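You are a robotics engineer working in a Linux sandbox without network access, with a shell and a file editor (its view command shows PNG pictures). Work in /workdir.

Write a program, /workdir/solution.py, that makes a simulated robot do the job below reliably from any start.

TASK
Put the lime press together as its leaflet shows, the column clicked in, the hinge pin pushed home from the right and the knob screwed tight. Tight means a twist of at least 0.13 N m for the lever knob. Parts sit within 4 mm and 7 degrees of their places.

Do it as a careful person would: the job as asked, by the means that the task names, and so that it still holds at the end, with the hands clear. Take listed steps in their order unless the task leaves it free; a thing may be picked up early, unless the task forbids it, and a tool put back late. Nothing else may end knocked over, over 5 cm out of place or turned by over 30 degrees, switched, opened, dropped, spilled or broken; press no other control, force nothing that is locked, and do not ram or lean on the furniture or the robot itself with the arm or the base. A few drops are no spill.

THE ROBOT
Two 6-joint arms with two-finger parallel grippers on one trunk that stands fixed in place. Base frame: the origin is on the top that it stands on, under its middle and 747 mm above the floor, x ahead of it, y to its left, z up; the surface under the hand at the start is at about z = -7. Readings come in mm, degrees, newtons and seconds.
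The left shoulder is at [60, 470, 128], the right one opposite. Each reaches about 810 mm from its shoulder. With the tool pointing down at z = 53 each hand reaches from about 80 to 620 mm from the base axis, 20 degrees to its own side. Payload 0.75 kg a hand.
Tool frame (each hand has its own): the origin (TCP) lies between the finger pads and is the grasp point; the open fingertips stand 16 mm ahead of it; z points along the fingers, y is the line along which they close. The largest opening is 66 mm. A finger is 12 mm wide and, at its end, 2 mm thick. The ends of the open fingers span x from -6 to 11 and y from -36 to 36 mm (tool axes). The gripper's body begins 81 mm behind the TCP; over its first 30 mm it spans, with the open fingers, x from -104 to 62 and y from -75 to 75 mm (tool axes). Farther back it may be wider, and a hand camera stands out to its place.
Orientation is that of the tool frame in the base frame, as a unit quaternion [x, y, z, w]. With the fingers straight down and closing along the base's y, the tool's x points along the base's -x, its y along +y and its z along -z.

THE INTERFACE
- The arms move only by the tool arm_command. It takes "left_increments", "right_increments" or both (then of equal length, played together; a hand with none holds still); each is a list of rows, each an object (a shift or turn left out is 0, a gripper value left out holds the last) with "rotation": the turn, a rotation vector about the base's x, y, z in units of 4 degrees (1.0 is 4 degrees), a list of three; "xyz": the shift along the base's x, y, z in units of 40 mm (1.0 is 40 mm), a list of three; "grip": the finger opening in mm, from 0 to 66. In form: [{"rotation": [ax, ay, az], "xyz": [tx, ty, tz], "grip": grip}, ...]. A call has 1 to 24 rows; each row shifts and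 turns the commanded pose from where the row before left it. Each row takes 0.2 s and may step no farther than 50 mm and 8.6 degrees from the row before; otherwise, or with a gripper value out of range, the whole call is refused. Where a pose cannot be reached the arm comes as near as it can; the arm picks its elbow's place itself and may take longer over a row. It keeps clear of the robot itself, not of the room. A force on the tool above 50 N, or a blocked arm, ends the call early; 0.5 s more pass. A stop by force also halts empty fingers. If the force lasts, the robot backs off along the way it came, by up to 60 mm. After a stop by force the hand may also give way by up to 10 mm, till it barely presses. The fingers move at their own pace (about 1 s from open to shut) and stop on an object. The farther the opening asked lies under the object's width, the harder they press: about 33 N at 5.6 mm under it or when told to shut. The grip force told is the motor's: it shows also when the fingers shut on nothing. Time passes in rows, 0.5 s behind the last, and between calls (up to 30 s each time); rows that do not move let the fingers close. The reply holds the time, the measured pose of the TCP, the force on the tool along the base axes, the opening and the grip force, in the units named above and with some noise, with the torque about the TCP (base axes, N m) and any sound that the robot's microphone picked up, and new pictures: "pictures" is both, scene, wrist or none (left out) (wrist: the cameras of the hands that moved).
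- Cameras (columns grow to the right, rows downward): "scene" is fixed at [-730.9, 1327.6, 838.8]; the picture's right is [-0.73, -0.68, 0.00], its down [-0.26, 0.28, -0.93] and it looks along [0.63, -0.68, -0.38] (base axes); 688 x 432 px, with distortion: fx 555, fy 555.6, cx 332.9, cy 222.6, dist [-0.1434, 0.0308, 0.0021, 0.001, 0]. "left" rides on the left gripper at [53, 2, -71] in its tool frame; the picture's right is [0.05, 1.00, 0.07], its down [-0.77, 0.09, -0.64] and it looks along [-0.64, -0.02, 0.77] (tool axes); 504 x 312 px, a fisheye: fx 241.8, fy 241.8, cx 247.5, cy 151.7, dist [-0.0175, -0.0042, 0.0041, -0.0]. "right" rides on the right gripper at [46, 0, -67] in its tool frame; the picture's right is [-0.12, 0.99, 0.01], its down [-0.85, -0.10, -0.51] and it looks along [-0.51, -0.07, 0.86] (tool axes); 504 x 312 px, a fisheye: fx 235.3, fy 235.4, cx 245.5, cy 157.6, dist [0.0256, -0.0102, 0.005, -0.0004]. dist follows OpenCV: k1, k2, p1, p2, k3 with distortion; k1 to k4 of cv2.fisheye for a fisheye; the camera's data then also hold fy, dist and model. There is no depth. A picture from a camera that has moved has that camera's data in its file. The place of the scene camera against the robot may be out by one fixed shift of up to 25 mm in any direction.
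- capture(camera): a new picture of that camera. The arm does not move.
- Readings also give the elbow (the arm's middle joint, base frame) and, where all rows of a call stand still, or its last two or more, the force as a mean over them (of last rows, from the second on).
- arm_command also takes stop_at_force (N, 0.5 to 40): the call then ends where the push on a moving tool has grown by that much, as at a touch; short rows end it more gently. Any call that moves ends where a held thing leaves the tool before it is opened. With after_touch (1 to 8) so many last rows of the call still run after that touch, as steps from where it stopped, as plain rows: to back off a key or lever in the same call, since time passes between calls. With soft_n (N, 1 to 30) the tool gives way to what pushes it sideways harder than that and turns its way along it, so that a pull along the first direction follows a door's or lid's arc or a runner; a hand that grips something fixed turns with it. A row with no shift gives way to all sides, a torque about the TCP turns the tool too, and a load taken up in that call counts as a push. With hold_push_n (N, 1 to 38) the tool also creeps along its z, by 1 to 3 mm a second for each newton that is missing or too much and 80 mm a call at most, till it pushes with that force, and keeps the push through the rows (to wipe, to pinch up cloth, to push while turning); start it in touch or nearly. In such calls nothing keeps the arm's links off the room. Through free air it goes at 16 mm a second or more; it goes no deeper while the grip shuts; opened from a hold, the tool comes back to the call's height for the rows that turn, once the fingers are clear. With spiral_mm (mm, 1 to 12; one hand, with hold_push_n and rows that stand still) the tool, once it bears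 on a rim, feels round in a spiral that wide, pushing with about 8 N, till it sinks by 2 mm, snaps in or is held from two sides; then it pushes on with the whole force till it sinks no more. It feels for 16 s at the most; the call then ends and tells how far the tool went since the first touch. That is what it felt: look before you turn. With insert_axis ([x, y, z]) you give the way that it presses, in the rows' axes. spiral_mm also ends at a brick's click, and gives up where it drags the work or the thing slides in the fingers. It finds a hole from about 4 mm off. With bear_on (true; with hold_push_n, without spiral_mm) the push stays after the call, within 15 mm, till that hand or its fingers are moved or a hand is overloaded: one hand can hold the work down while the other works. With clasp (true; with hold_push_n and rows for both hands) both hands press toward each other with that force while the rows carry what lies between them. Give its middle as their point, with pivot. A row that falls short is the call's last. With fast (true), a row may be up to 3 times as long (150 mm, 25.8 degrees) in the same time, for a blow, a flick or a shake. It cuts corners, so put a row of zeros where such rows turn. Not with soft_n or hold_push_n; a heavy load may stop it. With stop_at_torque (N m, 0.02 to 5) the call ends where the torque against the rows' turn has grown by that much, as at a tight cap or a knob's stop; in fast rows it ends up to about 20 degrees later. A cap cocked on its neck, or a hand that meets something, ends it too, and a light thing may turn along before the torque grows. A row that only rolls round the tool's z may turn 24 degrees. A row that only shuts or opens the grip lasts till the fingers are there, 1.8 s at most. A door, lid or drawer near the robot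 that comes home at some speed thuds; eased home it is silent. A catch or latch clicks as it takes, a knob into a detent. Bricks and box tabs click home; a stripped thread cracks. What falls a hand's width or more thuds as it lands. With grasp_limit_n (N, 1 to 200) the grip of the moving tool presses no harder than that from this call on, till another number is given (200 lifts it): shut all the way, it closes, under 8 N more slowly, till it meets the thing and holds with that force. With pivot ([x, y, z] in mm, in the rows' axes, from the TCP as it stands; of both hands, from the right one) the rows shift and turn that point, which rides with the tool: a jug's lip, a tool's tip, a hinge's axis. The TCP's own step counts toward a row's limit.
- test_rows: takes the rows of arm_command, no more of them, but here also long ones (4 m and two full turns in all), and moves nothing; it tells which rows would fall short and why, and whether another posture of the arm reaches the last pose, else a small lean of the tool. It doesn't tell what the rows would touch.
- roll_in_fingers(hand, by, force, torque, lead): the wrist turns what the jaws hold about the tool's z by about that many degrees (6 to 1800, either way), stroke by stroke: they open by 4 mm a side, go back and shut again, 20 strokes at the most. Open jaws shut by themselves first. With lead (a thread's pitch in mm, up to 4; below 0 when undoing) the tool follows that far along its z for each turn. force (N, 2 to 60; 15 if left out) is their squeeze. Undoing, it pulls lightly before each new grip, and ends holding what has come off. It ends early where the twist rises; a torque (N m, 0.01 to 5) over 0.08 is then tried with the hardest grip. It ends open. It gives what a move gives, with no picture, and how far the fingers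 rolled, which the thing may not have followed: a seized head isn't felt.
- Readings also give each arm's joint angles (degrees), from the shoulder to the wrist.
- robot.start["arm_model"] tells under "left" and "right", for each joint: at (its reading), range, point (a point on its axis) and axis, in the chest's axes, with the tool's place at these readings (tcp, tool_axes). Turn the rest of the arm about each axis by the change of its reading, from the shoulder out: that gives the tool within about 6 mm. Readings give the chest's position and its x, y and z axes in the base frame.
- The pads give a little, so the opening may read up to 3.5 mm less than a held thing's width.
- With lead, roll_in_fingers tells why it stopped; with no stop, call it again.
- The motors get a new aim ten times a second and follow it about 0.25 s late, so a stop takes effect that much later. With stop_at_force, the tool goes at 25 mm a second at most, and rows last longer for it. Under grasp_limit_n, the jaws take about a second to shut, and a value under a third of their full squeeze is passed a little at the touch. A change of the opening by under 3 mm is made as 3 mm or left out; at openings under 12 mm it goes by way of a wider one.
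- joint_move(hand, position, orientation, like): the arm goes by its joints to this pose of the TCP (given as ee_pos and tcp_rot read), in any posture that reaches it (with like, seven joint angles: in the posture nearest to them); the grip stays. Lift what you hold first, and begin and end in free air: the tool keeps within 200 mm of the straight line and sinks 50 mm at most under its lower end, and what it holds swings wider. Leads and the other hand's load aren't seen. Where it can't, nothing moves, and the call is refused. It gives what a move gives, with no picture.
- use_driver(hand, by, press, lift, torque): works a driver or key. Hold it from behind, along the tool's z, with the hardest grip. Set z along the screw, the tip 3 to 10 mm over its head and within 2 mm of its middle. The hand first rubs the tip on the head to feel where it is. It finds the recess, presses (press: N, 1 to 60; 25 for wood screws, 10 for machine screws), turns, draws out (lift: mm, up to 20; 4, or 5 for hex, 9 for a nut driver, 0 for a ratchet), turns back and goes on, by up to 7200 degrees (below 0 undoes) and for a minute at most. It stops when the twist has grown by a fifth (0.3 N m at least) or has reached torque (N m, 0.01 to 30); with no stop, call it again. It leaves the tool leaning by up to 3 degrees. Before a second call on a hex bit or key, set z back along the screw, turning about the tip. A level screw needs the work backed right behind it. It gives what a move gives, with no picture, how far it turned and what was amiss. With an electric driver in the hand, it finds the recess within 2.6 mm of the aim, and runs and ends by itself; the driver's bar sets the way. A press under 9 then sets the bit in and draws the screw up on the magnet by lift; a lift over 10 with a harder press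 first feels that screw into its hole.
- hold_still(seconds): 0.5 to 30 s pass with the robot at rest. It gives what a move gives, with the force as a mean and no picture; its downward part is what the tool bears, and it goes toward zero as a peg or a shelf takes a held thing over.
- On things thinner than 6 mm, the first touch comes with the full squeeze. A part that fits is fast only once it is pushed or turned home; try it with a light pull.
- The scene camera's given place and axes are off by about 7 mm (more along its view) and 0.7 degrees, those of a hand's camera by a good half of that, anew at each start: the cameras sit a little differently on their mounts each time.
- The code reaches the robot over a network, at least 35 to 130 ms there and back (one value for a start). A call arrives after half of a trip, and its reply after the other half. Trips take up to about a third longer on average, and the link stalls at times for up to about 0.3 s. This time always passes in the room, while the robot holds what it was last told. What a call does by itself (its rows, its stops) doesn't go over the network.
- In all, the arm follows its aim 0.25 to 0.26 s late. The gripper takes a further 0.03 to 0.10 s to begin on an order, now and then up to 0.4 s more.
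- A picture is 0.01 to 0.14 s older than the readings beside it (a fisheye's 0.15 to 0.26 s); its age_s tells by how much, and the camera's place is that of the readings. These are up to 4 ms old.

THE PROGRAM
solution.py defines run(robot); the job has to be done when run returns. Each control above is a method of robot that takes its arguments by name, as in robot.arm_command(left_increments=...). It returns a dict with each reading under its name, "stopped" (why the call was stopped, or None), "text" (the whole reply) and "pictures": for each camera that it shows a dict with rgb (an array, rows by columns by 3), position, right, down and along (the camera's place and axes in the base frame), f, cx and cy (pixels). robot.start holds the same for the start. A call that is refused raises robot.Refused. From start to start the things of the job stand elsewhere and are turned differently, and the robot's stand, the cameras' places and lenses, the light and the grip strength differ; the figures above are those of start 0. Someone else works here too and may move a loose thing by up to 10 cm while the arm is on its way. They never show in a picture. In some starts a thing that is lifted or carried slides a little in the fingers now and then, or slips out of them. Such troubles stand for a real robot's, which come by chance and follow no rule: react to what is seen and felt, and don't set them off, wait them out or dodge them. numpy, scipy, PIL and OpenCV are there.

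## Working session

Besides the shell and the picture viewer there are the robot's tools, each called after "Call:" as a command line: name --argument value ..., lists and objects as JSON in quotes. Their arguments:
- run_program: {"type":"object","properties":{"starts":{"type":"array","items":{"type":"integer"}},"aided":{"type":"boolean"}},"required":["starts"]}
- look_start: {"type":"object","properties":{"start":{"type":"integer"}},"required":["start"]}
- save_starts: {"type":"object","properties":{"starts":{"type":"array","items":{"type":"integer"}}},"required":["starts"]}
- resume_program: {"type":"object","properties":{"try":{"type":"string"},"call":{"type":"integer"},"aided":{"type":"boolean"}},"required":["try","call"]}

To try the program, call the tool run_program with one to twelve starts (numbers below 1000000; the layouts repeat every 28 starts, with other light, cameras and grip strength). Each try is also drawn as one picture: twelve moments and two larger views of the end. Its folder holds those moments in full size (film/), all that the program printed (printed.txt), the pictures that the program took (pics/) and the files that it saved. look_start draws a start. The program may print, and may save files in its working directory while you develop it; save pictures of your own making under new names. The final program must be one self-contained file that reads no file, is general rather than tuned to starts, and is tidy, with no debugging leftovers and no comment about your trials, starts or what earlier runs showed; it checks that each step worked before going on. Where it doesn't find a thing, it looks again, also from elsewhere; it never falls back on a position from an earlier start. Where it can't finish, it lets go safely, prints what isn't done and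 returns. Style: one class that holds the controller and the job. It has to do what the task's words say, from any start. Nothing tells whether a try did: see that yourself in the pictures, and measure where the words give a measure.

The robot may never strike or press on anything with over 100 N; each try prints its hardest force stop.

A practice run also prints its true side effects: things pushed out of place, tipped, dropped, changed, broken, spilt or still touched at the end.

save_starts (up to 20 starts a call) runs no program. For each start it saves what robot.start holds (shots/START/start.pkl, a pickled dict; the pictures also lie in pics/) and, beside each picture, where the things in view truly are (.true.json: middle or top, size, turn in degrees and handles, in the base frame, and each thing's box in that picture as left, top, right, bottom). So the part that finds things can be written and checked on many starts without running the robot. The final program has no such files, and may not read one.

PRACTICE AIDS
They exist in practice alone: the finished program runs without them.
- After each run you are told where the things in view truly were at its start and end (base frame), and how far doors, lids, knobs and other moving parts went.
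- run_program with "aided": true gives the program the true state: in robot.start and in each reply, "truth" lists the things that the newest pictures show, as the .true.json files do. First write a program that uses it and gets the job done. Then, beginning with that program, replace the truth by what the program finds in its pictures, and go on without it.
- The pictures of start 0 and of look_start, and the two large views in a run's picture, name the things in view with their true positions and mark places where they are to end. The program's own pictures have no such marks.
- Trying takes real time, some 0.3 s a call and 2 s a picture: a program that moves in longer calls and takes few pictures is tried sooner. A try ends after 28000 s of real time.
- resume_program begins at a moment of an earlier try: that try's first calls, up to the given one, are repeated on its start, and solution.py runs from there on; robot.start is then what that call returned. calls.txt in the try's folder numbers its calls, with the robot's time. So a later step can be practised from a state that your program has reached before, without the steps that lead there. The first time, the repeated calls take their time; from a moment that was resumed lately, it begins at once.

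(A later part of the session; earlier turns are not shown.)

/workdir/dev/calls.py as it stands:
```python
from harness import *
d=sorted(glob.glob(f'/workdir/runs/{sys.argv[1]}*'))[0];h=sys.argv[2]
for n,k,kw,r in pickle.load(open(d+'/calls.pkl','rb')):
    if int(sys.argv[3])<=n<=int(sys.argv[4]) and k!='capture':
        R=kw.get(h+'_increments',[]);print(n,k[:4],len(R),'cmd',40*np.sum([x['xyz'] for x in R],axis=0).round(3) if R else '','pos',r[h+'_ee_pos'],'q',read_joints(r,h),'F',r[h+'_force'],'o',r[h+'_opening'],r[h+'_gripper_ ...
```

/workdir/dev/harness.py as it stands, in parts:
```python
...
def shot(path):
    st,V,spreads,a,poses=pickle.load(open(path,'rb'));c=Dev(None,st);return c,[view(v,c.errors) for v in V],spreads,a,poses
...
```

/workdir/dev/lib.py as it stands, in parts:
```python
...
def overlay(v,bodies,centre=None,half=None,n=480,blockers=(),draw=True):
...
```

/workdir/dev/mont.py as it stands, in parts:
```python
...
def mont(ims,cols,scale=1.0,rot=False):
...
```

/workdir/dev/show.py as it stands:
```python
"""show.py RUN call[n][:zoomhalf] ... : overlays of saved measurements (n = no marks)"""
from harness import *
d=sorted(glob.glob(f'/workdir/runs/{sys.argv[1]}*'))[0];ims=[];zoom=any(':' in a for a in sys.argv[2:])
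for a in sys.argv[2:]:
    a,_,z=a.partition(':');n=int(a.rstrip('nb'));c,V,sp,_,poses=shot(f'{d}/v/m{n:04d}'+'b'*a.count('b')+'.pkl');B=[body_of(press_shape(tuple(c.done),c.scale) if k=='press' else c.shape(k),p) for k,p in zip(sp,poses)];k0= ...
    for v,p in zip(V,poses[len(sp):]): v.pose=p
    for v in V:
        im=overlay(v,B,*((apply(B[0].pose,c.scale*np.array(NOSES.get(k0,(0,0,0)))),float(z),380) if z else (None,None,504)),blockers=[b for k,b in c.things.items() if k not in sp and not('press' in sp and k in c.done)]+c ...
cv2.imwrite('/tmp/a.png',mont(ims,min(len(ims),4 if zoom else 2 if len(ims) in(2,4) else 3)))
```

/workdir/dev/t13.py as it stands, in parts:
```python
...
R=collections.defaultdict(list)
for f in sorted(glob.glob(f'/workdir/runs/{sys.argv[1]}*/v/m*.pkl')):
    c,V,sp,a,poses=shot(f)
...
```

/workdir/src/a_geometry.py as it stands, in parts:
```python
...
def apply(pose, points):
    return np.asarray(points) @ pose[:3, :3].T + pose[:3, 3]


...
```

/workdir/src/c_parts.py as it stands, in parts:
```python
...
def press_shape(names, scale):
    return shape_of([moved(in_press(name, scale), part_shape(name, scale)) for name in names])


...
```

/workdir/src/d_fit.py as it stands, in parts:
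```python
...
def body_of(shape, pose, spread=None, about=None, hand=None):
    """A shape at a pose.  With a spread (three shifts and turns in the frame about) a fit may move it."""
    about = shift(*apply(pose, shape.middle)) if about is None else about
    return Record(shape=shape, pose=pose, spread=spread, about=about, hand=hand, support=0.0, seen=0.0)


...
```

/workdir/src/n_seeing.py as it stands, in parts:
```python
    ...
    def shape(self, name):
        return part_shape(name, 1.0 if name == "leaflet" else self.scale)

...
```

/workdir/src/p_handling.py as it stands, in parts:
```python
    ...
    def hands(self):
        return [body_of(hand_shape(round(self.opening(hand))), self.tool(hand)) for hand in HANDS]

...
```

Call:
run_program --starts '[11,1,6,9,12,14]' --aided true

```text
start 11: the program ran to its end; ended at 1143 s after 912 calls; force stops 0; side effects: none; picture: runs/040_start11/film.png
truly, at the start (base frame, mm): lime press base middle [389.0, -45.0, 41.0], turned -79.0 degrees; steel juice cup middle [293.0, -190.0, 23.0], turned -162.0 degrees; funnel holder middle [457.0, -256.0, 11.0], turned 59.0 degrees; press funnel middle [196.0, 153.0, 17.0], turned 29.0 degrees; strainer cone middle [145.0, -266.0, 15.0], turned -95.0 degrees; return spring middle [306.0, -319.0, 20.0], turned 159.0 degrees; press head middle [375.0, -429.0, 14.0], turned 59.0 degrees; press lever middle [523.0, -79.0, 22.0], turned 1.0 degrees; hinge pin middle [439.0, 142.0, 17.0], turned 28.0 degrees; press column middle [487.0, 185.0, 91.0], turned 90.0 degrees; lever knob middle [220.0, -84.0, 12.0], turned 132.0 degrees; blue clay cup middle [441.0, 467.0, 25.0], turned -77.0 degrees; green clay cup middle [307.0, 441.0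, 25.0], turned -119.0 degrees; yellow clay cup middle [257.0, 530.0, 25.0], turned -116.0 degrees; deck rest middle [422.0, 696.0, 4.0], turned -76.0 degrees; tasting carrier leaflet middle [649.0, 712.0, 139.0], turned -90.0 degrees
truly, at the end (base frame, mm): lime press base middle [305.0, -46.0, 41.0], turned 43.0 degrees; steel juice cup middle [323.0, -63.0, 34.0], turned -149.0 degrees; funnel holder middle [302.0, -43.0, 96.0], turned 43.0 degrees; press funnel middle [323.0, -65.0, 85.0], turned 40.0 degrees; strainer cone middle [324.0, -66.0, 112.0], turned -111.0 degrees; return spring middle [297.0, -38.0, 121.0], turned 11.0 degrees; press head middle [375.0, -429.0, 14.0], turned 59.0 degrees; press lever middle [523.0, -79.0, 22.0], turned 1.0 degrees; hinge pin middle [600.0, 89.0, 7.0], turned -114.0 degrees; press column middle [271.0, -10.0, 137.0], turned 43.0 degrees; lever knob middle [220.0, -84.0, 12.0], turned 132.0 degrees; green clay cup middle [307.0, 441.0, 25.0], turned -119.0 degrees; yellow clay cup middle [257.0, 530.0, 25.0], turned -116.0 degrees; blue clay cup middle [441.0, 467.0, 25.0], turned -77.0 degrees; lime press leaflet middle [654.0, -353.0, 139.0], turned -90.0 degrees

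start 1: the program ran to its end; ended at 943 s after 676 calls; force stops 0; side effects: none; picture: runs/040_start1/film.png
truly, at the start (base frame, mm): lime press base middle [315.0, -7.0, 41.0], turned 84.0 degrees; steel juice cup middle [240.0, -180.0, 23.0], turned -42.0 degrees; funnel holder middle [376.0, -202.0, 12.0], turned -80.0 degrees; press funnel middle [477.0, 255.0, 18.0], turned 100.0 degrees; strainer cone middle [376.0, -429.0, 16.0], turned 165.0 degrees; return spring middle [155.0, -245.0, 21.0], turned 46.0 degrees; press head middle [161.0, -46.0, 15.0], turned -25.0 degrees; press lever middle [187.0, 170.0, 23.0], turned -127.0 degrees; hinge pin middle [327.0, 291.0, 8.0], turned -2.0 degrees; press column middle [499.0, 172.0, 89.0], turned 84.0 degrees; lever knob middle [95.0, 77.0, 14.0], turned 129.0 degrees; press parts rack middle [427.0, 141.0, 19.0], turned -96.0 degrees; lime press leaflet middle [563.0, -352.0, 130.0], turned -98.0 degrees; green clay cup middle [333.0, 395.0, 27.0], turned -129.0 degrees
truly, at the end (base frame, mm): lime press base middle [243.0, 272.0, 55.0], turned 149.0 degrees; steel juice cup middle [240.0, -180.0, 23.0], turned -42.0 degrees; funnel holder middle [376.0, -202.0, 12.0], turned -80.0 degrees; press funnel middle [477.0, 255.0, 18.0], turned 100.0 degrees; strainer cone middle [376.0, -429.0, 16.0], turned 165.0 degrees; return spring middle [155.0, -245.0, 21.0], turned 46.0 degrees; press head middle [80.0, -108.0, 15.0], turned -59.0 degrees; press lever middle [318.0, 264.0, 25.0], turned -176.0 degrees; hinge pin middle [327.0, 291.0, 8.0], turned -2.0 degrees; press column middle [190.0, 247.0, 142.0], turned 149.0 degrees; lever knob middle [95.0, 77.0, 14.0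], turned 129.0 degrees; green clay cup middle [333.0, 395.0, 27.0], turned -129.0 degrees; yellow clay cup middle [332.0, 499.0, 27.0], turned -133.0 degrees; blue clay cup middle [436.0, 483.0, 27.0], turned -43.0 degrees; lime press leaflet middle [563.0, -352.0, 130.0], turned -98.0 degrees

start 6: the program ran to its end; ended at 1203 s after 892 calls; force stops 0; side effects: none; picture: runs/040_start6/film.png
truly, at the start (base frame, mm): lime press base middle [344.0, -84.0, 35.0], turned -85.0 degrees; steel juice cup middle [193.0, -67.0, 17.0], turned 150.0 degrees; funnel holder middle [272.0, -248.0, 5.0], turned -93.0 degrees; press funnel middle [548.0, 165.0, 11.0], turned 99.0 degrees; strainer cone middle [10.0, -181.0, 10.0], turned -119.0 degrees; return spring middle [195.0, -443.0, 14.0], turned 80.0 degrees; press head middle [335.0, -363.0, 8.0], turned -87.0 degrees; press lever middle [393.0, 145.0, 26.0], turned 68.0 degrees; hinge pin middle [458.0, 218.0, 4.0], turned 87.0 degrees; press column middle [489.0, 165.0, 85.0], turned 70.0 degrees; lever knob middle [239.0, 48.0, 7.0], turned -89.0 degrees; press parts rack middle [409.0, 151.0, 12.0], turned -110.0 degrees; lime press leaflet middle [561.0, -326.0, 125.0], turned -91.0 degrees; green clay cup middle [341.0, 409.0, 19.0], turned -128.0 degrees
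truly, at the end (base frame, mm): lime press base middle [291.0, -25.0, 35.0], turned 11.0 degrees; steel juice cup middle [296.0, -50.0, 28.0], turned 116.0 degrees; funnel holder middle [290.0, -20.0, 90.0], turned 11.0 degrees; press funnel middle [297.0, -48.0, 79.0], turned 40.0 degrees; strainer cone middle [296.0, -49.0, 106.0], turned -154.0 degrees; return spring middle [206.0, -504.0, 14.0], turned 80.0 degrees; press head middle [335.0, -363.0, 8.0], turned -87.0 degrees; press lever middle [393.0, 145.0, 26.0], turned 69.0 degrees; hinge pin middle [458.0, 218.0, 4.0], turned 87.0 degrees; press column middle [281.0, 24.0, 131.0], turned 11.0 degrees; lever knob middle [152.0, 57.0, 7.0], turned -104.0 degrees; green clay cup middle [341.0, 409.0, 19.0], turned -128.0 degrees; blue clay cup middle [366.0, 493.0, 19.0], turned -119.0 degrees; yellow clay cup middle [287.0, 520.0, 19.0], turned -100.0 degrees; lime press leaflet middle [561.0, -326.0, 125.0], turned -91.0 degrees; press parts rack middle [409.0, 152.0, 12.0], turned -109.0 degrees

start 9: the program ran to its end; ended at 1247 s after 927 calls; force stops 0; side effects: none; picture: runs/040_start9/film.png
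truly, at the start (base frame, mm): lime press base middle [303.0, -168.0, 45.0], turned 75.0 degrees; steel juice cup middle [145.0, -156.0, 26.0], turned 102.0 degrees; funnel holder middle [402.0, -329.0, 13.0], turned 168.0 degrees; press funnel middle [406.0, 40.0, 30.0], turned 144.0 degrees; strainer cone middle [166.0, -289.0, 18.0], turned 108.0 degrees; return spring middle [296.0, -304.0, 23.0], turned -109.0 degrees; press head middle [287.0, -453.0, 17.0], turned 18.0 degrees; press lever middle [115.0, 58.0, 25.0], turned 166.0 degrees; hinge pin middle [374.0, 181.0, 20.0], turned -117.0 degrees; press column middle [455.0, 186.0, 97.0], turned 123.0 degrees; lever knob middle [296.0, -53.0, 15.0], turned -180.0 degrees; blue clay cup middle [420.0, 463.0, 24.0], turned -76.0 degrees; green clay cup middle [302.0, 425.0, 24.0], turned -128.0 degrees; yellow clay cup middle [244.0, 504.0, 24.0], turned -119.0 degrees; deck rest middle [419.0, 685.0, 5.0], turned -91.0 degrees; tasting carrier leaflet middle [655.0, 681.0, 132.0], turned -91.0 degrees
truly, at the end (base frame, mm): lime press base middle [264.0, -125.0, 45.0], turned 37.0 degrees; steel juice cup middle [280.0, -146.0, 37.0], turned 138.0 degrees; funnel holder middle [261.0, -121.0, 103.0], turned 37.0 degrees; press funnel middle [280.0, -146.0, 92.0], turned 170.0 degrees; strainer cone middle [280.0, -145.0, 120.0], turned 84.0 degrees; return spring middle [231.0, -84.0, 140.0], turned -128.0 degrees; press head middle [259.0, -119.0, 178.0], turned 37.0 degrees; press lever middle [278.0, -144.0, 220.0], turned 37.0 degrees; hinge pin middle [321.0, 388.0, 9.0], turned -173.0 degrees; press column middle [232.0, -84.0, 145.0], turned 37.0 degrees; lever knob middle [233.0, 31.0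, 15.0], turned 177.0 degrees; green clay cup middle [302.0, 425.0, 24.0], turned -128.0 degrees; yellow clay cup middle [244.0, 504.0, 24.0], turned -119.0 degrees; blue clay cup middle [420.0, 463.0, 24.0], turned -76.0 degrees; lime press leaflet middle [610.0, -382.0, 132.0], turned -91.0 degrees

start 12: the program ran to its end; ended at 858 s after 521 calls; force stops 0; side effects: none; picture: runs/040_start12/film.png
truly, at the start (base frame, mm): lime press base middle [385.0, -115.0, 39.0], turned -93.0 degrees; steel juice cup middle [289.0, -458.0, 22.0], turned -16.0 degrees; funnel holder middle [443.0, -226.0, 11.0], turned 67.0 degrees; press funnel middle [164.0, 60.0, 17.0], turned 131.0 degrees; strainer cone middle [218.0, -172.0, 15.0], turned 22.0 degrees; return spring middle [286.0, -378.0, 19.0], turned 56.0 degrees; press head middle [418.0, -369.0, 14.0], turned 72.0 degrees; press lever middle [389.0, 78.0, 31.0], turned -74.0 degrees; hinge pin middle [283.0, 205.0, 7.0], turned 159.0 degrees; press column middle [384.0, 115.0, 87.0], turned 100.0 degrees; lever knob middle [185.0, -111.0, 13.0], turned -5.0 degrees; press parts rack middle [325.0, 66.0, 17.0], turned -80.0 degrees; lime press leaflet middle [634.0, -386.0, 132.0], turned -90.0 degrees; green clay cup middle [315.0, 345.0, 25.0], turned -132.0 degrees
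truly, at the end (base frame, mm): lime press base middle [310.0, -104.0, 39.0], turned 13.0 degrees; steel juice cup middle [317.0, -126.0, 35.0], turned -37.0 degrees; funnel holder middle [437.0, -106.0, 25.0], turned -134.0 degrees; press funnel middle [164.0, 60.0, 17.0], turned 131.0 degrees; strainer cone middle [218.0, -172.0, 15.0], turned 22.0 degrees; return spring middle [286.0, -378.0, 19.0], turned 56.0 degrees; press head middle [418.0, -369.0, 14.0], turned 72.0 degrees; press lever middle [389.0, 79.0, 31.0], turned -73.0 degrees; hinge pin middle [283.0, 205.0, 7.0], turned 159.0 degrees; press column middle [300.0, -58.0, 130.0], turned 13.0 degrees; lever knob middle [185.0, -111.0, 13.0], turned -5.0 degrees; green clay cup middle [315.0, 345.0, 25.0], turned -132.0 degrees; yellow clay cup middle [267.0, 507.0, 25.0], turned -86.0 degrees; blue clay cup middle [428.0, 487.0, 25.0], turned -60.0 degrees; lime press leaflet middle [634.0, -386.0, 132.0], turned -90.0 degrees

start 14: the program ran to its end; ended at 281 s after 204 calls; force stops 0; side effects: the hand isn't clear of press base; picture: runs/040_start14/film.png
truly, at the start (base frame, mm): lime press base middle [368.0, -56.0, 39.0], turned -4.0 degrees; steel juice cup middle [257.0, -185.0, 21.0], turned 92.0 degrees; funnel holder middle [406.0, -246.0, 8.0], turned -152.0 degrees; press funnel middle [195.0, 139.0, 14.0], turned 122.0 degrees; strainer cone middle [185.0, -76.0, 13.0], turned -65.0 degrees; return spring middle [94.0, -243.0, 17.0], turned 138.0 degrees; press head middle [357.0, -441.0, 11.0], turned 20.0 degrees; press lever middle [507.0, 27.0, 20.0], turned -19.0 degrees; hinge pin middle [314.0, 330.0, 4.0], turned 121.0 degrees; press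 column middle [443.0, 213.0, 91.0], turned -84.0 degrees; lever knob middle [215.0, 55.0, 10.0], turned -41.0 degrees; press parts rack middle [377.0, 161.0, 15.0], turned -81.0 degrees; lime press leaflet middle [612.0, -333.0, 136.0], turned -95.0 degrees
truly, at the end (base frame, mm): lime press base middle [292.0, 24.0, 53.0], turned 76.0 degrees; steel juice cup middle [257.0, -185.0, 21.0], turned 92.0 degrees; funnel holder middle [406.0, -246.0, 8.0], turned -152.0 degrees; press funnel middle [195.0, 139.0, 14.0], turned 122.0 degrees; strainer cone middle [185.0, -76.0, 13.0], turned -65.0 degrees; return spring middle [94.0, -243.0, 17.0], turned 138.0 degrees; press head middle [357.0, -441.0, 11.0], turned 20.0 degrees; press lever middle [507.0, 27.0, 20.0], turned -19.0 degrees; hinge pin middle [314.0, 330.0, 4.0], turned 121.0 degrees; press column middle [365.0, -18.0, 19.0], turned -101.0 degrees; lever knob middle [211.0, 66.0, 10.0], turned -44.0 degrees; press parts rack middle [377.0, 162.0, 15.0], turned -81.0 degrees; lime press leaflet middle [612.0, -333.0, 136.0], turned -95.0 degrees
```

```bash
cd /workdir/dev; sed -i 's/s\/Trying again, as\/\/;/s\/Trying again, as\/\/;s\/STOPPED stopped in row [0-9]* (\\(.\\)[a-z]* hand):\/STOP\\1\/;s\/; the commanded.*\/\/;s\/ and bears again.*\/\/;/' sm; ./sm 040
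```

```text
040_start1: scale 0.9 table -1.5 bas60 hol71 hea65 lea70 rac66 col68 lev61 cup62 fun55 con68 spr57 pin67 kno82|site [197.3 31.3] -55.7 ['head'] 11 20.0|192 HEARD snap|259 !! the column doesn't click in.|386 !! no hand can move the column.|414 !! no hand can move the column.|511 !! the column doesn't click in.|676 !! Giving up, as the base is nowhere to be seen. Not fitted: column, cup, holder, funnel, cone, spring, he|== end call 676 t 942.9 cpu 83|
040_start11: scale 1.0 table -3.0 bas73 hol69 hea63 lea71 rac69 col67 lev58 cup61 fun58 con77 spr56 pin65 kno84|site [305.5 -6.0] -59.9 [] 12 17.8|238 !! the column doesn't click in.|364 HEARD snap|col[0. 0. 0.]|cup[0. 0. 0.]|481 STOPr it sank|hol[0. 0. 0.]|fun[0. 0. 0.]|con[0. 0. 0.]|716 STOPr it sank|751 !! the spring doesn't show in its place.|785 !! the spring isn't where it was.|881 HEARD thud|888 !! the press isn't where it was.|911 !! Giving up, as the spring hasn't stayed where it was put. Not fitted: spring, head, lever, pin, knob|== end call 912 t 1143.1 cpu 95|
040_start12: scale 0.9 table -3.3 bas43 hol67 hea60 lea75 rac65 col67 lev59 cup57 fun54 con74 spr51 pin66 kno83|site [300.8 -57.1] -73.3 [] 12 14.9|57 !! the base isn't where it was.|site [297.1 -57.6] -73.2 [] 18 15.9|207 HEARD snap|col[0. 0. 0.]|cup[0. 0. 0.]|321 !! the holder doesn't show in its place.|403 !! no hand can move the holder.|432 !! no hand can move the holder.|461 !! no hand can move the holder.|490 !! no hand can move the holder.|519 !! Giving up, as no hand can move the holder. Not fitted: holder, funnel, cone, spring, head, lever, pin, |== end call 521 t 857.6 cpu 115|
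040_start14: scale 1.0 table -6.3 bas54 hol71 hea66 lea70 rac69 col71 lev62 cup63 fun59 con75 spr50 pin71 kno84|site [374.2 -5.5] -93.8 [] 1 13.1|110 HEARD snap|179 !! the column doesn't click in.|185 STOPl the arm was blocked|185 !! Giving up, as the left arm was stopped: stopped in row 5 (left hand): the arm was blocked|189 HEARD pop|204 !! The left hand isn't clear, as the column hasn't stayed where it was put.|== end call 204 t 280.9 cpu 57|
040_start6: scale 1.0 table -4.9 bas73 hol70 hea66 lea80 rac66 col65 lev60 cup63 fun51 con66 spr58 pin61 kno84|site [281. 38.2] -74.9 ['knob'] 11 23.3|120 !! the base doesn't slide.|site [275.6 21.8 ] -74.5 [] 6 20.0|263 HEARD snap|col[0. 0. 0.]|cup[0. 0. 0.]|379 STOPr it sank|402 !! the holder is off its seat.|hol[0. 0. 0.]|502 !! the left arm has no free path.|fun[0. 0. 0.]|con[0. 0. 0.]|665 !! the fingers have missed the spring.|702 !! the fingers have missed the spring.|734 !! the spring isn't where it was.|765 !! the spring isn't where it was.|850 !! the spring isn't where it was.|891 !! Giving up, as the fingers have missed the spring. Not fitted: spring, head, lever, pin, knob|== end call 892 t 1202.6 cpu 102|
040_start9: scale 1.0 table -1.2 bas59 hol70 hea63 lea79 rac66 col69 lev56 cup57 fun52 con74 spr43 pin62 kno82|site [253.0 -72.1] -65.3 ['knob'] 6 19.5|182 HEARD snap|col[0. 0. 0.]|cup[0. 0. 0.]|hol[0. 0. 0.]|fun[0. 0. 0.]|con[0. 0. 0.]|494 STOPr it sank|spr[0. 0. 0.]|hea[0. 0. 0.]|lev[0. 0. 0.]|671 !! the pin isn't where it was.|700 !! no hand can move the pin.|783 !! no hand can move the pin.|813 !! no hand can move the pin.|895 !! no hand can move the pin.|925 !! Giving up, as no hand can move the pin. Not fitted: pin, knob|== end call 927 t 1247.1 cpu 117|
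```

```bash
cd /workdir/dev && ./lg 040_start14 54 125 | cut -c1-140; echo; ./lg 040_start11 150 240| cut -c1-140;  ./lg 040_start11 330 366| cut -c1-140; python3 calls.py 040_start11 left 186 212 | cut -d' ' -f1-3,4- | sed 's/ q \[[^]]*\]//; s/  */ /g' | awk 'NR%2==0'
```

```text
54 # grasp column left c0.5 [-5 0 103 0 135 0]
58 m1 column s0.79/114 [.6 -.1 .1 .2 -.1 -.2]
64 adv -.4 n5 [-1 .3 -.3] r0.3 F [-2 3 0]
65 grip 14.0 33.4
69 m1 column s0.79/101 [.4 -.6 .3 -.1 .1 -.2]
72 m1 column s0.80/100 [.2 0 .4 0 0 0]
77 m1 press s0.77/131 [-.3 -.2 .1 0 0 .3]
80 adv -1.0 n2 [.9 .1 1] r0.3 F [2 -2 1]
88 m column s0.78/331 [-.6 0 -1.5 0 -.3 0] press s0.73/279 [.3 -.1 -.1 0 0 0]
88 m column s0.77/332 [-.1 0 -.1 0 0 0] base s0.73/273 [0 .2 .3 .1 0 -.1]
98 adv .2 n10 [-.1 -.1 -.2] r0.2 F [0 1 0]
101 adv -.3 n3 [.3 -.2 .3] r0.3 F [1 -1 2]
110 HEARD snap
110 adv 3.5 n9 [-.5 -.1 -3.5] r0.3 F [1 4 7]

158 adv -.1 n13 [-.2 .1 .2] r0.3 F [0 -1 2]
160 adv .9 n2 [.4 .1 -.9] r0.3 F [1 0 2]
168 adv 8.4 n8 [-.1 1 -8.3] r0.6 F [-1 3 10]
171 adv 8.3 n3 [-.3 1.9 -8.2] r1.1 F [-1 2 13]
172 adv 8.2 n1 [-.3 1.9 -8.1] r1.3 F [-3 4 16]
185 adv 34.1 n13 [-.2 1.7 -33.8] r2.2 F [-3 4 32]
210 adv 34.1 n23 [-.5 .8 -33.9] r2.2 F [-2 4 24]
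236 adv 33.8 n24 [-1 1 -33.5] r2.3 F [0 -1 26]
238 !! Trying again, as the column doesn't click in.
333 m column s0.72/306 [.8 -.1 0 0 -1.6 -.1] press s0.68/389 [.1 1 0 -.1 0 .3]
333 m column s0.73/306 [.4 0 .1 0 .1 0] base s0.69/389 [.1 -.3 .1 -.1 0 -.1]
341 adv 1.0 n8 [.3 0 -1] r0.1 F [2 2 2]
343 adv .6 n2 [0 .2 -.6] r0.1 F [1 0 2]
347 adv 15.7 n4 [-1.8 -.9 -15.7] r1.0 F [4 0 10]
350 adv 15.6 n3 [-1.5 -1.2 -15.5] r1.4 F [3 2 14]
352 adv 15.5 n2 [-1.1 -.8 -15.4] r1.6 F [3 2 16]
364 HEARD snap
364 adv 40.2 n12 [-.5 -.3 -40.1] r1.7 F [-2 -4 26]
187 arm_ 5 cmd [ 6.04 -10.48 50.72] pos [303.7, 0.2, 149.4] F [0.2, 0.1, -1.4] o 13.2 32.9 
189 arm_ 1 cmd [-0.36 0.4 -2.16] pos [303.9, 0.5, 149.5] F [0.0, 0.5, 1.4] o 13.2 33.0 
191 arm_ 1 cmd [-0.32 0.4 -1.96] pos [303.9, 0.5, 149.5] F [-1.1, -0.2, 4.2] o 13.2 33.7 
193 arm_ 1 cmd [-0.28 0.4 -1.92] pos [303.7, 0.3, 149.5] F [-0.7, -0.3, 9.2] o 13.2 32.8 
195 arm_ 1 cmd [-0.28 0.4 -1.92] pos [303.7, 0.4, 149.5] F [0.1, -0.7, 10.9] o 13.2 33.0 
197 arm_ 1 cmd [-0.28 0.4 -1.92] pos [303.7, 0.5, 149.4] F [-0.4, -0.6, 13.1] o 13.2 33.2 
199 arm_ 1 cmd [-0.28 0.4 -1.92] pos [303.9, 0.6, 149.4] F [0.9, -2.4, 14.6] o 13.2 33.0 
201 arm_ 1 cmd [-0.32 0.4 -1.92] pos [303.8, 0.7, 149.4] F [-0.6, -2.2, 16.4] o 13.2 32.9 
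203 arm_ 1 cmd [-0.28 0.4 -1.88] pos [303.8, 0.7, 149.4] F [1.2, -0.9, 17.2] o 13.2 33.5 
205 arm_ 1 cmd [-0.28 0.44 -1.88] pos [303.8, 0.7, 149.5] F [0.2, 0.6, 17.1] o 13.2 33.5 
207 arm_ 1 cmd [-0.44 0.36 -1.92] pos [303.5, 0.6, 149.5] F [0.2, 0.7, 21.4] o 13.2 33.0 
209 arm_ 1 cmd [-0.32 0.44 -1.88] pos [303.3, 0.5, 149.5] F [-0.4, 1.5, 22.7] o 13.2 32.9 
211 hold 0 cmd pos [303.2, 0.5, 149.5] F [-2.0, 4.3, 23.5] o 13.2 33.0 
```

```bash
cd /workdir/dev && ./lg 040_start11 655 790 | cut -c1-140; echo; ./lg 040_start6 650 735 | cut -c1-140; python3 show.py 040_start11 751b 785; cp /tmp/a.png /tmp/b.png
```

```text
656 m1 press s0.60/788 [-.4 -.1 .2 -.1 -.1 -.7]
656 m4 cone s0.55/72 [-.6 .5 1.3 .1 -.1 0]
656 ## fitted cone [0 0 0]
656 # grasp spring right c0.9 [-5 0 40 0 140 0]
660 m1 spring s0.66/79 [1.3 -2.3 -2.2 -.1 -.6 .2]
666 adv -.4 n5 [-.9 0 .1] r0.2 F [0 1 3]
667 grip 30.0 32.5
670 m7 spring s0.57/86 [-2.9 1.2 5.6 -.2 6.1 .1]
674 m7 spring s0.57/86 [-1 .1 2.2 0 -1.5 0]
679 m1 press s0.64/229 [.7 -2.3 .1 0 0 .4]
682 adv -.5 n2 [-.2 .5 .5] r0.2 F [3 3 2]
689 m spring s0.43/188 [-.3 -.2 1.5 0 -2.1 0] press s0.62/541 [2.6 -2.9 -1.3 .1 0 0]
689 m spring s0.40/186 [.5 .1 -.8 -.1 0 .1] column s0.68/161 [-1.1 1.8 -1 0 0 0]
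700 adv 9.9 n11 [.8 .6 -9.8] r0.2 F [-5 -4 0]
704 adv -.1 n3 [.6 .7 -.1] r0.3 F [-5 -6 -4]
708 m spring s0.44/135 [-3.2 -.3 3.4 0 1.9 0] press s0.60/312 [-.4 0 -1 0 0 -.2]
708 m spring s0.41/135 [-.4 .1 .7 0 -.6 0] column s0.65/91 [-.4 .6 .2 0 0 0]
715 adv 7.3 n7 [-.5 1.1 -7.1] r0.4 F [-2 -4 4]
716 STOPPED stopped in row 2 (right hand): it sank and bears again, or is held from two sides; the commanded pose is now the measured one
720 m spring s0.34/131 [.4 -.2 .8 -.1 -2.5 .1] press s0.60/298 [-1.5 2.5 .9 0 0 -.1]
720 m spring s0.34/131 [.1 -.2 .3 .1 -.7 0] column s0.73/85 [-.3 .8 .7 .1 0 -.1]
734 adv -.4 n14 [4.2 0 .5] r0.5 F [1 -6 5]
743 adv .0 n9 [2.5 -1.2 0] r0.6 F [2 -2 4]
751 m2NO press s0.32/362 [-13.3 1.6 -3.6 0 0 -6.9]
751 m4NO spring s0.26/109 [2.6 -.1 8.4 -1.8 -.4 0]
751 !! Trying again, as the spring doesn't show in its place.
761 m2 press s0.42/735 [-14.9 16.6 2.6 -.1 .2 1.4]
761 m13 spring s0.45/75 [-1.3 -7 -2.7 -2.4 1.2 .5]
780 # grasp spring left c5.5 [-7 0 38 0 120 0]
785 m2NO spring s0.32/65 [-1 -6.7 2.9 -.3 -.3 3.6]
785 !! Trying again, as the spring isn't where it was.

654 m1 press s0.61/746 [.1 .1 .3 -.1 -.1 .2]
654 m4 cone s0.58/70 [.6 0 .4 .1 .6 .1]
654 ## fitted cone [0 0 0]
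654 # grasp spring right c1.4 [-3 0 41 0 150 0]
658 m2 spring s0.59/67 [.7 -2.6 -2.8 -1.7 -.7 .1]
661 adv 55.9 n2 [-.5 -34 -44.9] r5.1 F [3 3 0]
665 !! Trying again, as the fingers have missed the spring.
675 m1 press s0.61/856 [1.3 .5 1.1 0 .2 -.3]
675 m13NO spring s0.37/103 [17.1 464.5 221.7 1.9 -2.7 6.3]
693 # grasp spring right c1.4 [-3 0 41 0 150 0]
696 m2 spring s0.55/25 [.4 1.8 -.3 1.7 -1.1 .2]
698 adv 43.0 n1 [52.8 -31 -72.5] r67.6 F [3 1 1]
702 !! Trying again, as the fingers have missed the spring.
712 m1 press s0.63/852 [0 -.1 0 0 .1 .1]
712 m13NO spring s0.36/104 [-83 -485.3 182.9 7.8 3 -178.1]
730 # grasp spring right c2.0 [-3 0 41 0 150 0]
734 m2NO spring s0.20/78 [1 5.6 .1 -.1 .2 0]
734 !! Trying again, as the spring isn't where it was.
```

View /tmp/b.png

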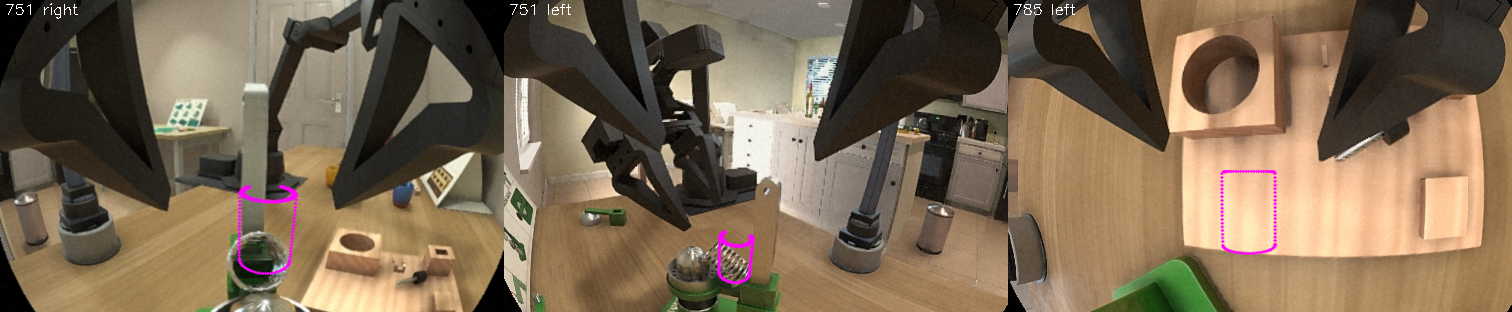

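```bash
cd /workdir/dev && cat > show.py <<'E'
"""show.py RUN call[b..][n][:zoomhalf] ... : overlays of saved measurements (n = no marks); zoom centres on the nose, with c on the middle"""
from harness import *
d=sorted(glob.glob(f'/workdir/runs/{sys.argv[1]}*'))[0];ims=[];zoom=any(':' in a for a in sys.argv[2:])
for a in sys.argv[2:]:
    a,_,z=a.partition(':');n=int(a.rstrip('nbc'));c,V,sp,_,poses=shot(f'{d}/v/m{n:04d}'+'b'*a.count('b')+'.pkl');B=[body_of(press_shape(tuple(c.done),c.scale) if k=='press' else c.shape(k),p) for k,p in zip(sp,poses)];k0=list(sp)[0]
    for v,p in zip(V,poses[len(sp):]): v.pose=p
    for v in V:
        im=overlay(v,B,*((apply(B[0].pose,B[0].shape.middle if 'c' in a else c.scale*np.array(NOSES.get(k0,(0,0,0)))),float(z),330) if z else (None,None,504)),blockers=[b for k,b in c.things.items() if k not in sp and not('press' in sp and k in c.done)]+c.hands(),draw='n' not in a);cv2.putText(im,f'{n} {v.hand}',(4,14),0,.5,(255,255,255));ims.append(im)
cv2.imwrite('/tmp/a.png',mont(ims,min(len(ims),(3 if len(ims) in(5,6) else 4) if zoom else 2 if len(ims) in(2,4) else 3)))
E
python3 show.py 040_start11 660c:45 670c:45 670cn:45 689bc:55
```

```text
(no output)
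```

View /tmp/a.png

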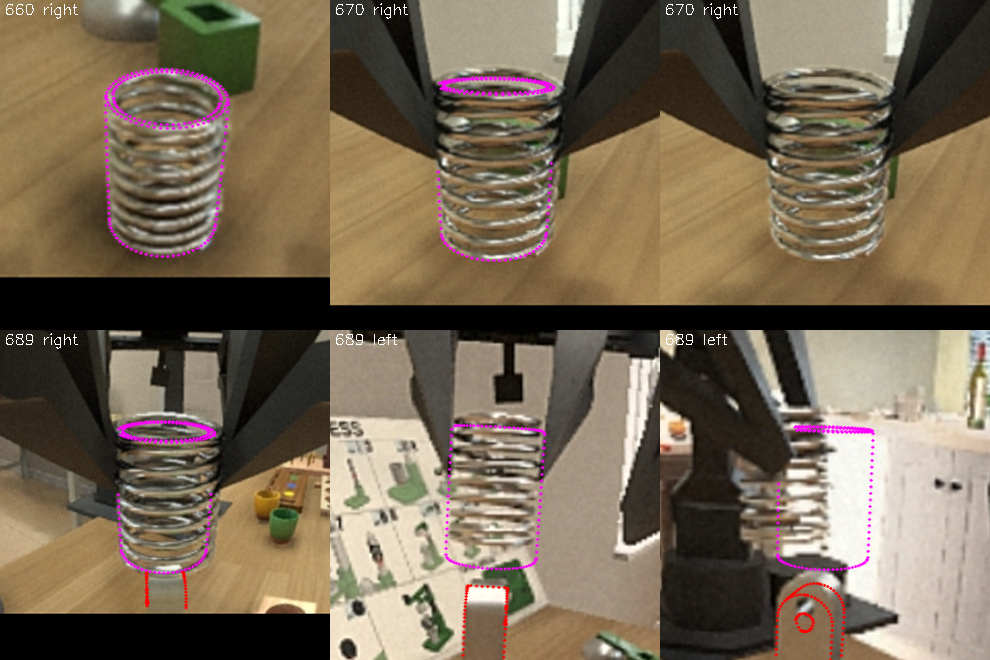

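```bash
cd /workdir/dev && ./lg 040_start12 54 100 | cut -c1-120; ./lg 040_start12 240 403 | cut -c1-130; echo; ./lg 040_start6 362 445 | cut -c1-130;  python3 show.py 040_start12 57 321b
```

```text
54 # grasp base right c0.0 [0 -2 63 127 127 0]
57 m2NO base s0.17/242 [-1.9 -4.8 2.1 1.2 5 5.5]
57 !! Trying again, as the base isn't where it was.
67 m2NO press s0.16/406 [-8.5 -.7 -5.4 0 0 2]
site [297.18 -57.68] -73.23 [] 18 15.92
85 # grasp base right c1.7 [0 1 63 116 116 -21]
89 m1 base s0.70/285 [.7 1.2 1.2 .2 .2 -.1]
94 adv -.8 n4 [1.4 .4 1] r0.4 F [-7 -7 0]
95 grip 39.7 32.6
244 m cup s0.69/246 [.1 0 -.3 -.1 -.1 0] press s0.69/784 [.2 .2 -.1 0 0 .1]
244 m cup s0.69/247 [.1 0 -.2 0 .1 0] base s0.66/556 [-.6 -.2 -.1 -.1 0 0]
244 adv -.0 n0 [.6 -.2 0] r0.4 F [0 2 2]
254 adv 4.4 n10 [-.9 -.7 -4.4] r0.5 F [-2 -3 12]
262 m1 press s0.67/517 [1 0 -.4 .1 .1 .3]
262 m1 cup s0.67/224 [-1 0 1.2 -.1 .9 0]
262 ## fitted cup [0 0 0]
262 # grasp holder right c0.6 [5 0 26 -166 0 69]
267 m1 holder s0.69/239 [.5 0 2 -.2 .1 -.2]
272 adv .2 n4 [-.4 -.8 -.2] r0.3 F [8 4 -3]
273 grip 27.3 33.2
276 m1 holder s0.68/297 [.1 -.7 -.3 .3 .1 .2]
279 m1 holder s0.66/297 [0 .1 -.1 0 -.1 -.1]
284 m1 press s0.68/141 [.9 .2 -.6 0 0 .6]
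287 adv .0 n2 [-.4 .7 0] r0.3 F [3 4 0]
294 m holder s0.63/488 [0 0 0 0 0 0] press s0.71/245 [-.5 1.2 1.4 0 0 -.2]
294 m holder s0.62/487 [0 0 -.1 0 0 0] column s0.74/167 [-.1 .3 .1 .1 .1 -.4]
308 adv .8 n14 [-.2 -.5 -.7] r0.3 F [0 -1 1]
310 adv 102.0 n2 [-.8 .1 -101.9] r1.7 F [0 -2 15]
311 adv 120.1 n1 [-.7 -.1 -119.9] r2.1 F [0 -4 18]
312 adv 120.1 n1 [-.7 -.1 -119.9] r2.1 F [-3 -6 17]
313 adv 120.1 n1 [-.6 -.1 -119.9] r2.1 F [0 -4 18]
321 m1 press s0.73/99 [.9 -.7 0 0 0 .2]
321 m4NO holder s0.21/49 [-2 .3 -5.8 -.1 .7 .6]
321 !! Trying again, as the holder doesn't show in its place.
331 m1 press s0.65/528 [-1.5 -1.8 -1.6 0 0 -1.1]
331 m15NO holder s0.25/238 [11.8 -7.7 98 6.3 12.3 -.8]
403 !! Trying again, as no hand can move the holder.

363 adv 5.5 n14 [0 -.4 -5.4] r0.3 F [4 6 2]
367 adv -.2 n3 [.5 .3 -.2] r0.3 F [-1 -1 -4]
371 m holder s0.62/394 [-.2 .1 .1 -.2 -.3 0] press s0.66/76 [-1.8 .2 -.1 0 0 -2.4]
371 m holder s0.62/394 [0 0 -.2 .1 0 0] column s0.66/75 [.1 -.2 .1 0 0 -.3]
378 adv 6.7 n7 [.6 .7 -6.7] r0.5 F [-3 -2 1]
379 STOPPED stopped in row 2 (right hand): it sank and bears again, or is held from two sides; the commanded pose is now the measu
383 m holder s0.61/418 [0 .1 .2 0 -.1 .1] press s0.65/62 [-1.5 -.4 -.1 0 0 -.8]
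383 m holder s0.61/416 [0 0 -.2 0 0 0] column s0.65/61 [.1 0 -.1 .3 0 -.2]
387 adv 96.4 n4 [.8 -.9 -96.3] r2.9 F [2 0 10]
390 adv 114.0 n3 [.9 -1 -113.8] r2.6 F [2 0 14]
391 adv 113.9 n1 [.9 -1.1 -113.7] r2.6 F [3 -1 15]
394 adv 113.2 n3 [.9 -1.3 -113.1] r2.6 F [2 2 19]
402 m1 press s0.63/54 [-.1 1.6 -1 0 0 .1]
402 m3 holder s0.61/359 [3.3 -4.6 106.8 2.4 .8 3.7]
402 !! Trying again, as the holder is off its seat.
412 m1 press s0.65/541 [5 1.9 1.7 0 0 3.9]
412 m1 holder s0.66/301 [3.5 2.1 -.2 0 .5 -.2]
412 # grasp holder right c0.7 [5 0 27 -166 0 69]
416 m1 holder s0.66/206 [-3.4 -1.8 -.1 .3 0 .5]
421 adv .4 n4 [-.7 .6 .1] r0.2 F [-4 -6 -1]
422 grip 29.2 32.5
424 m7 holder s0.60/273 [.3 -.2 -.6 -.3 -.1 .1]
426 adv 91.9 n2 [2.5 2.5 -91.6] r3.4 F [0 -6 12]
```

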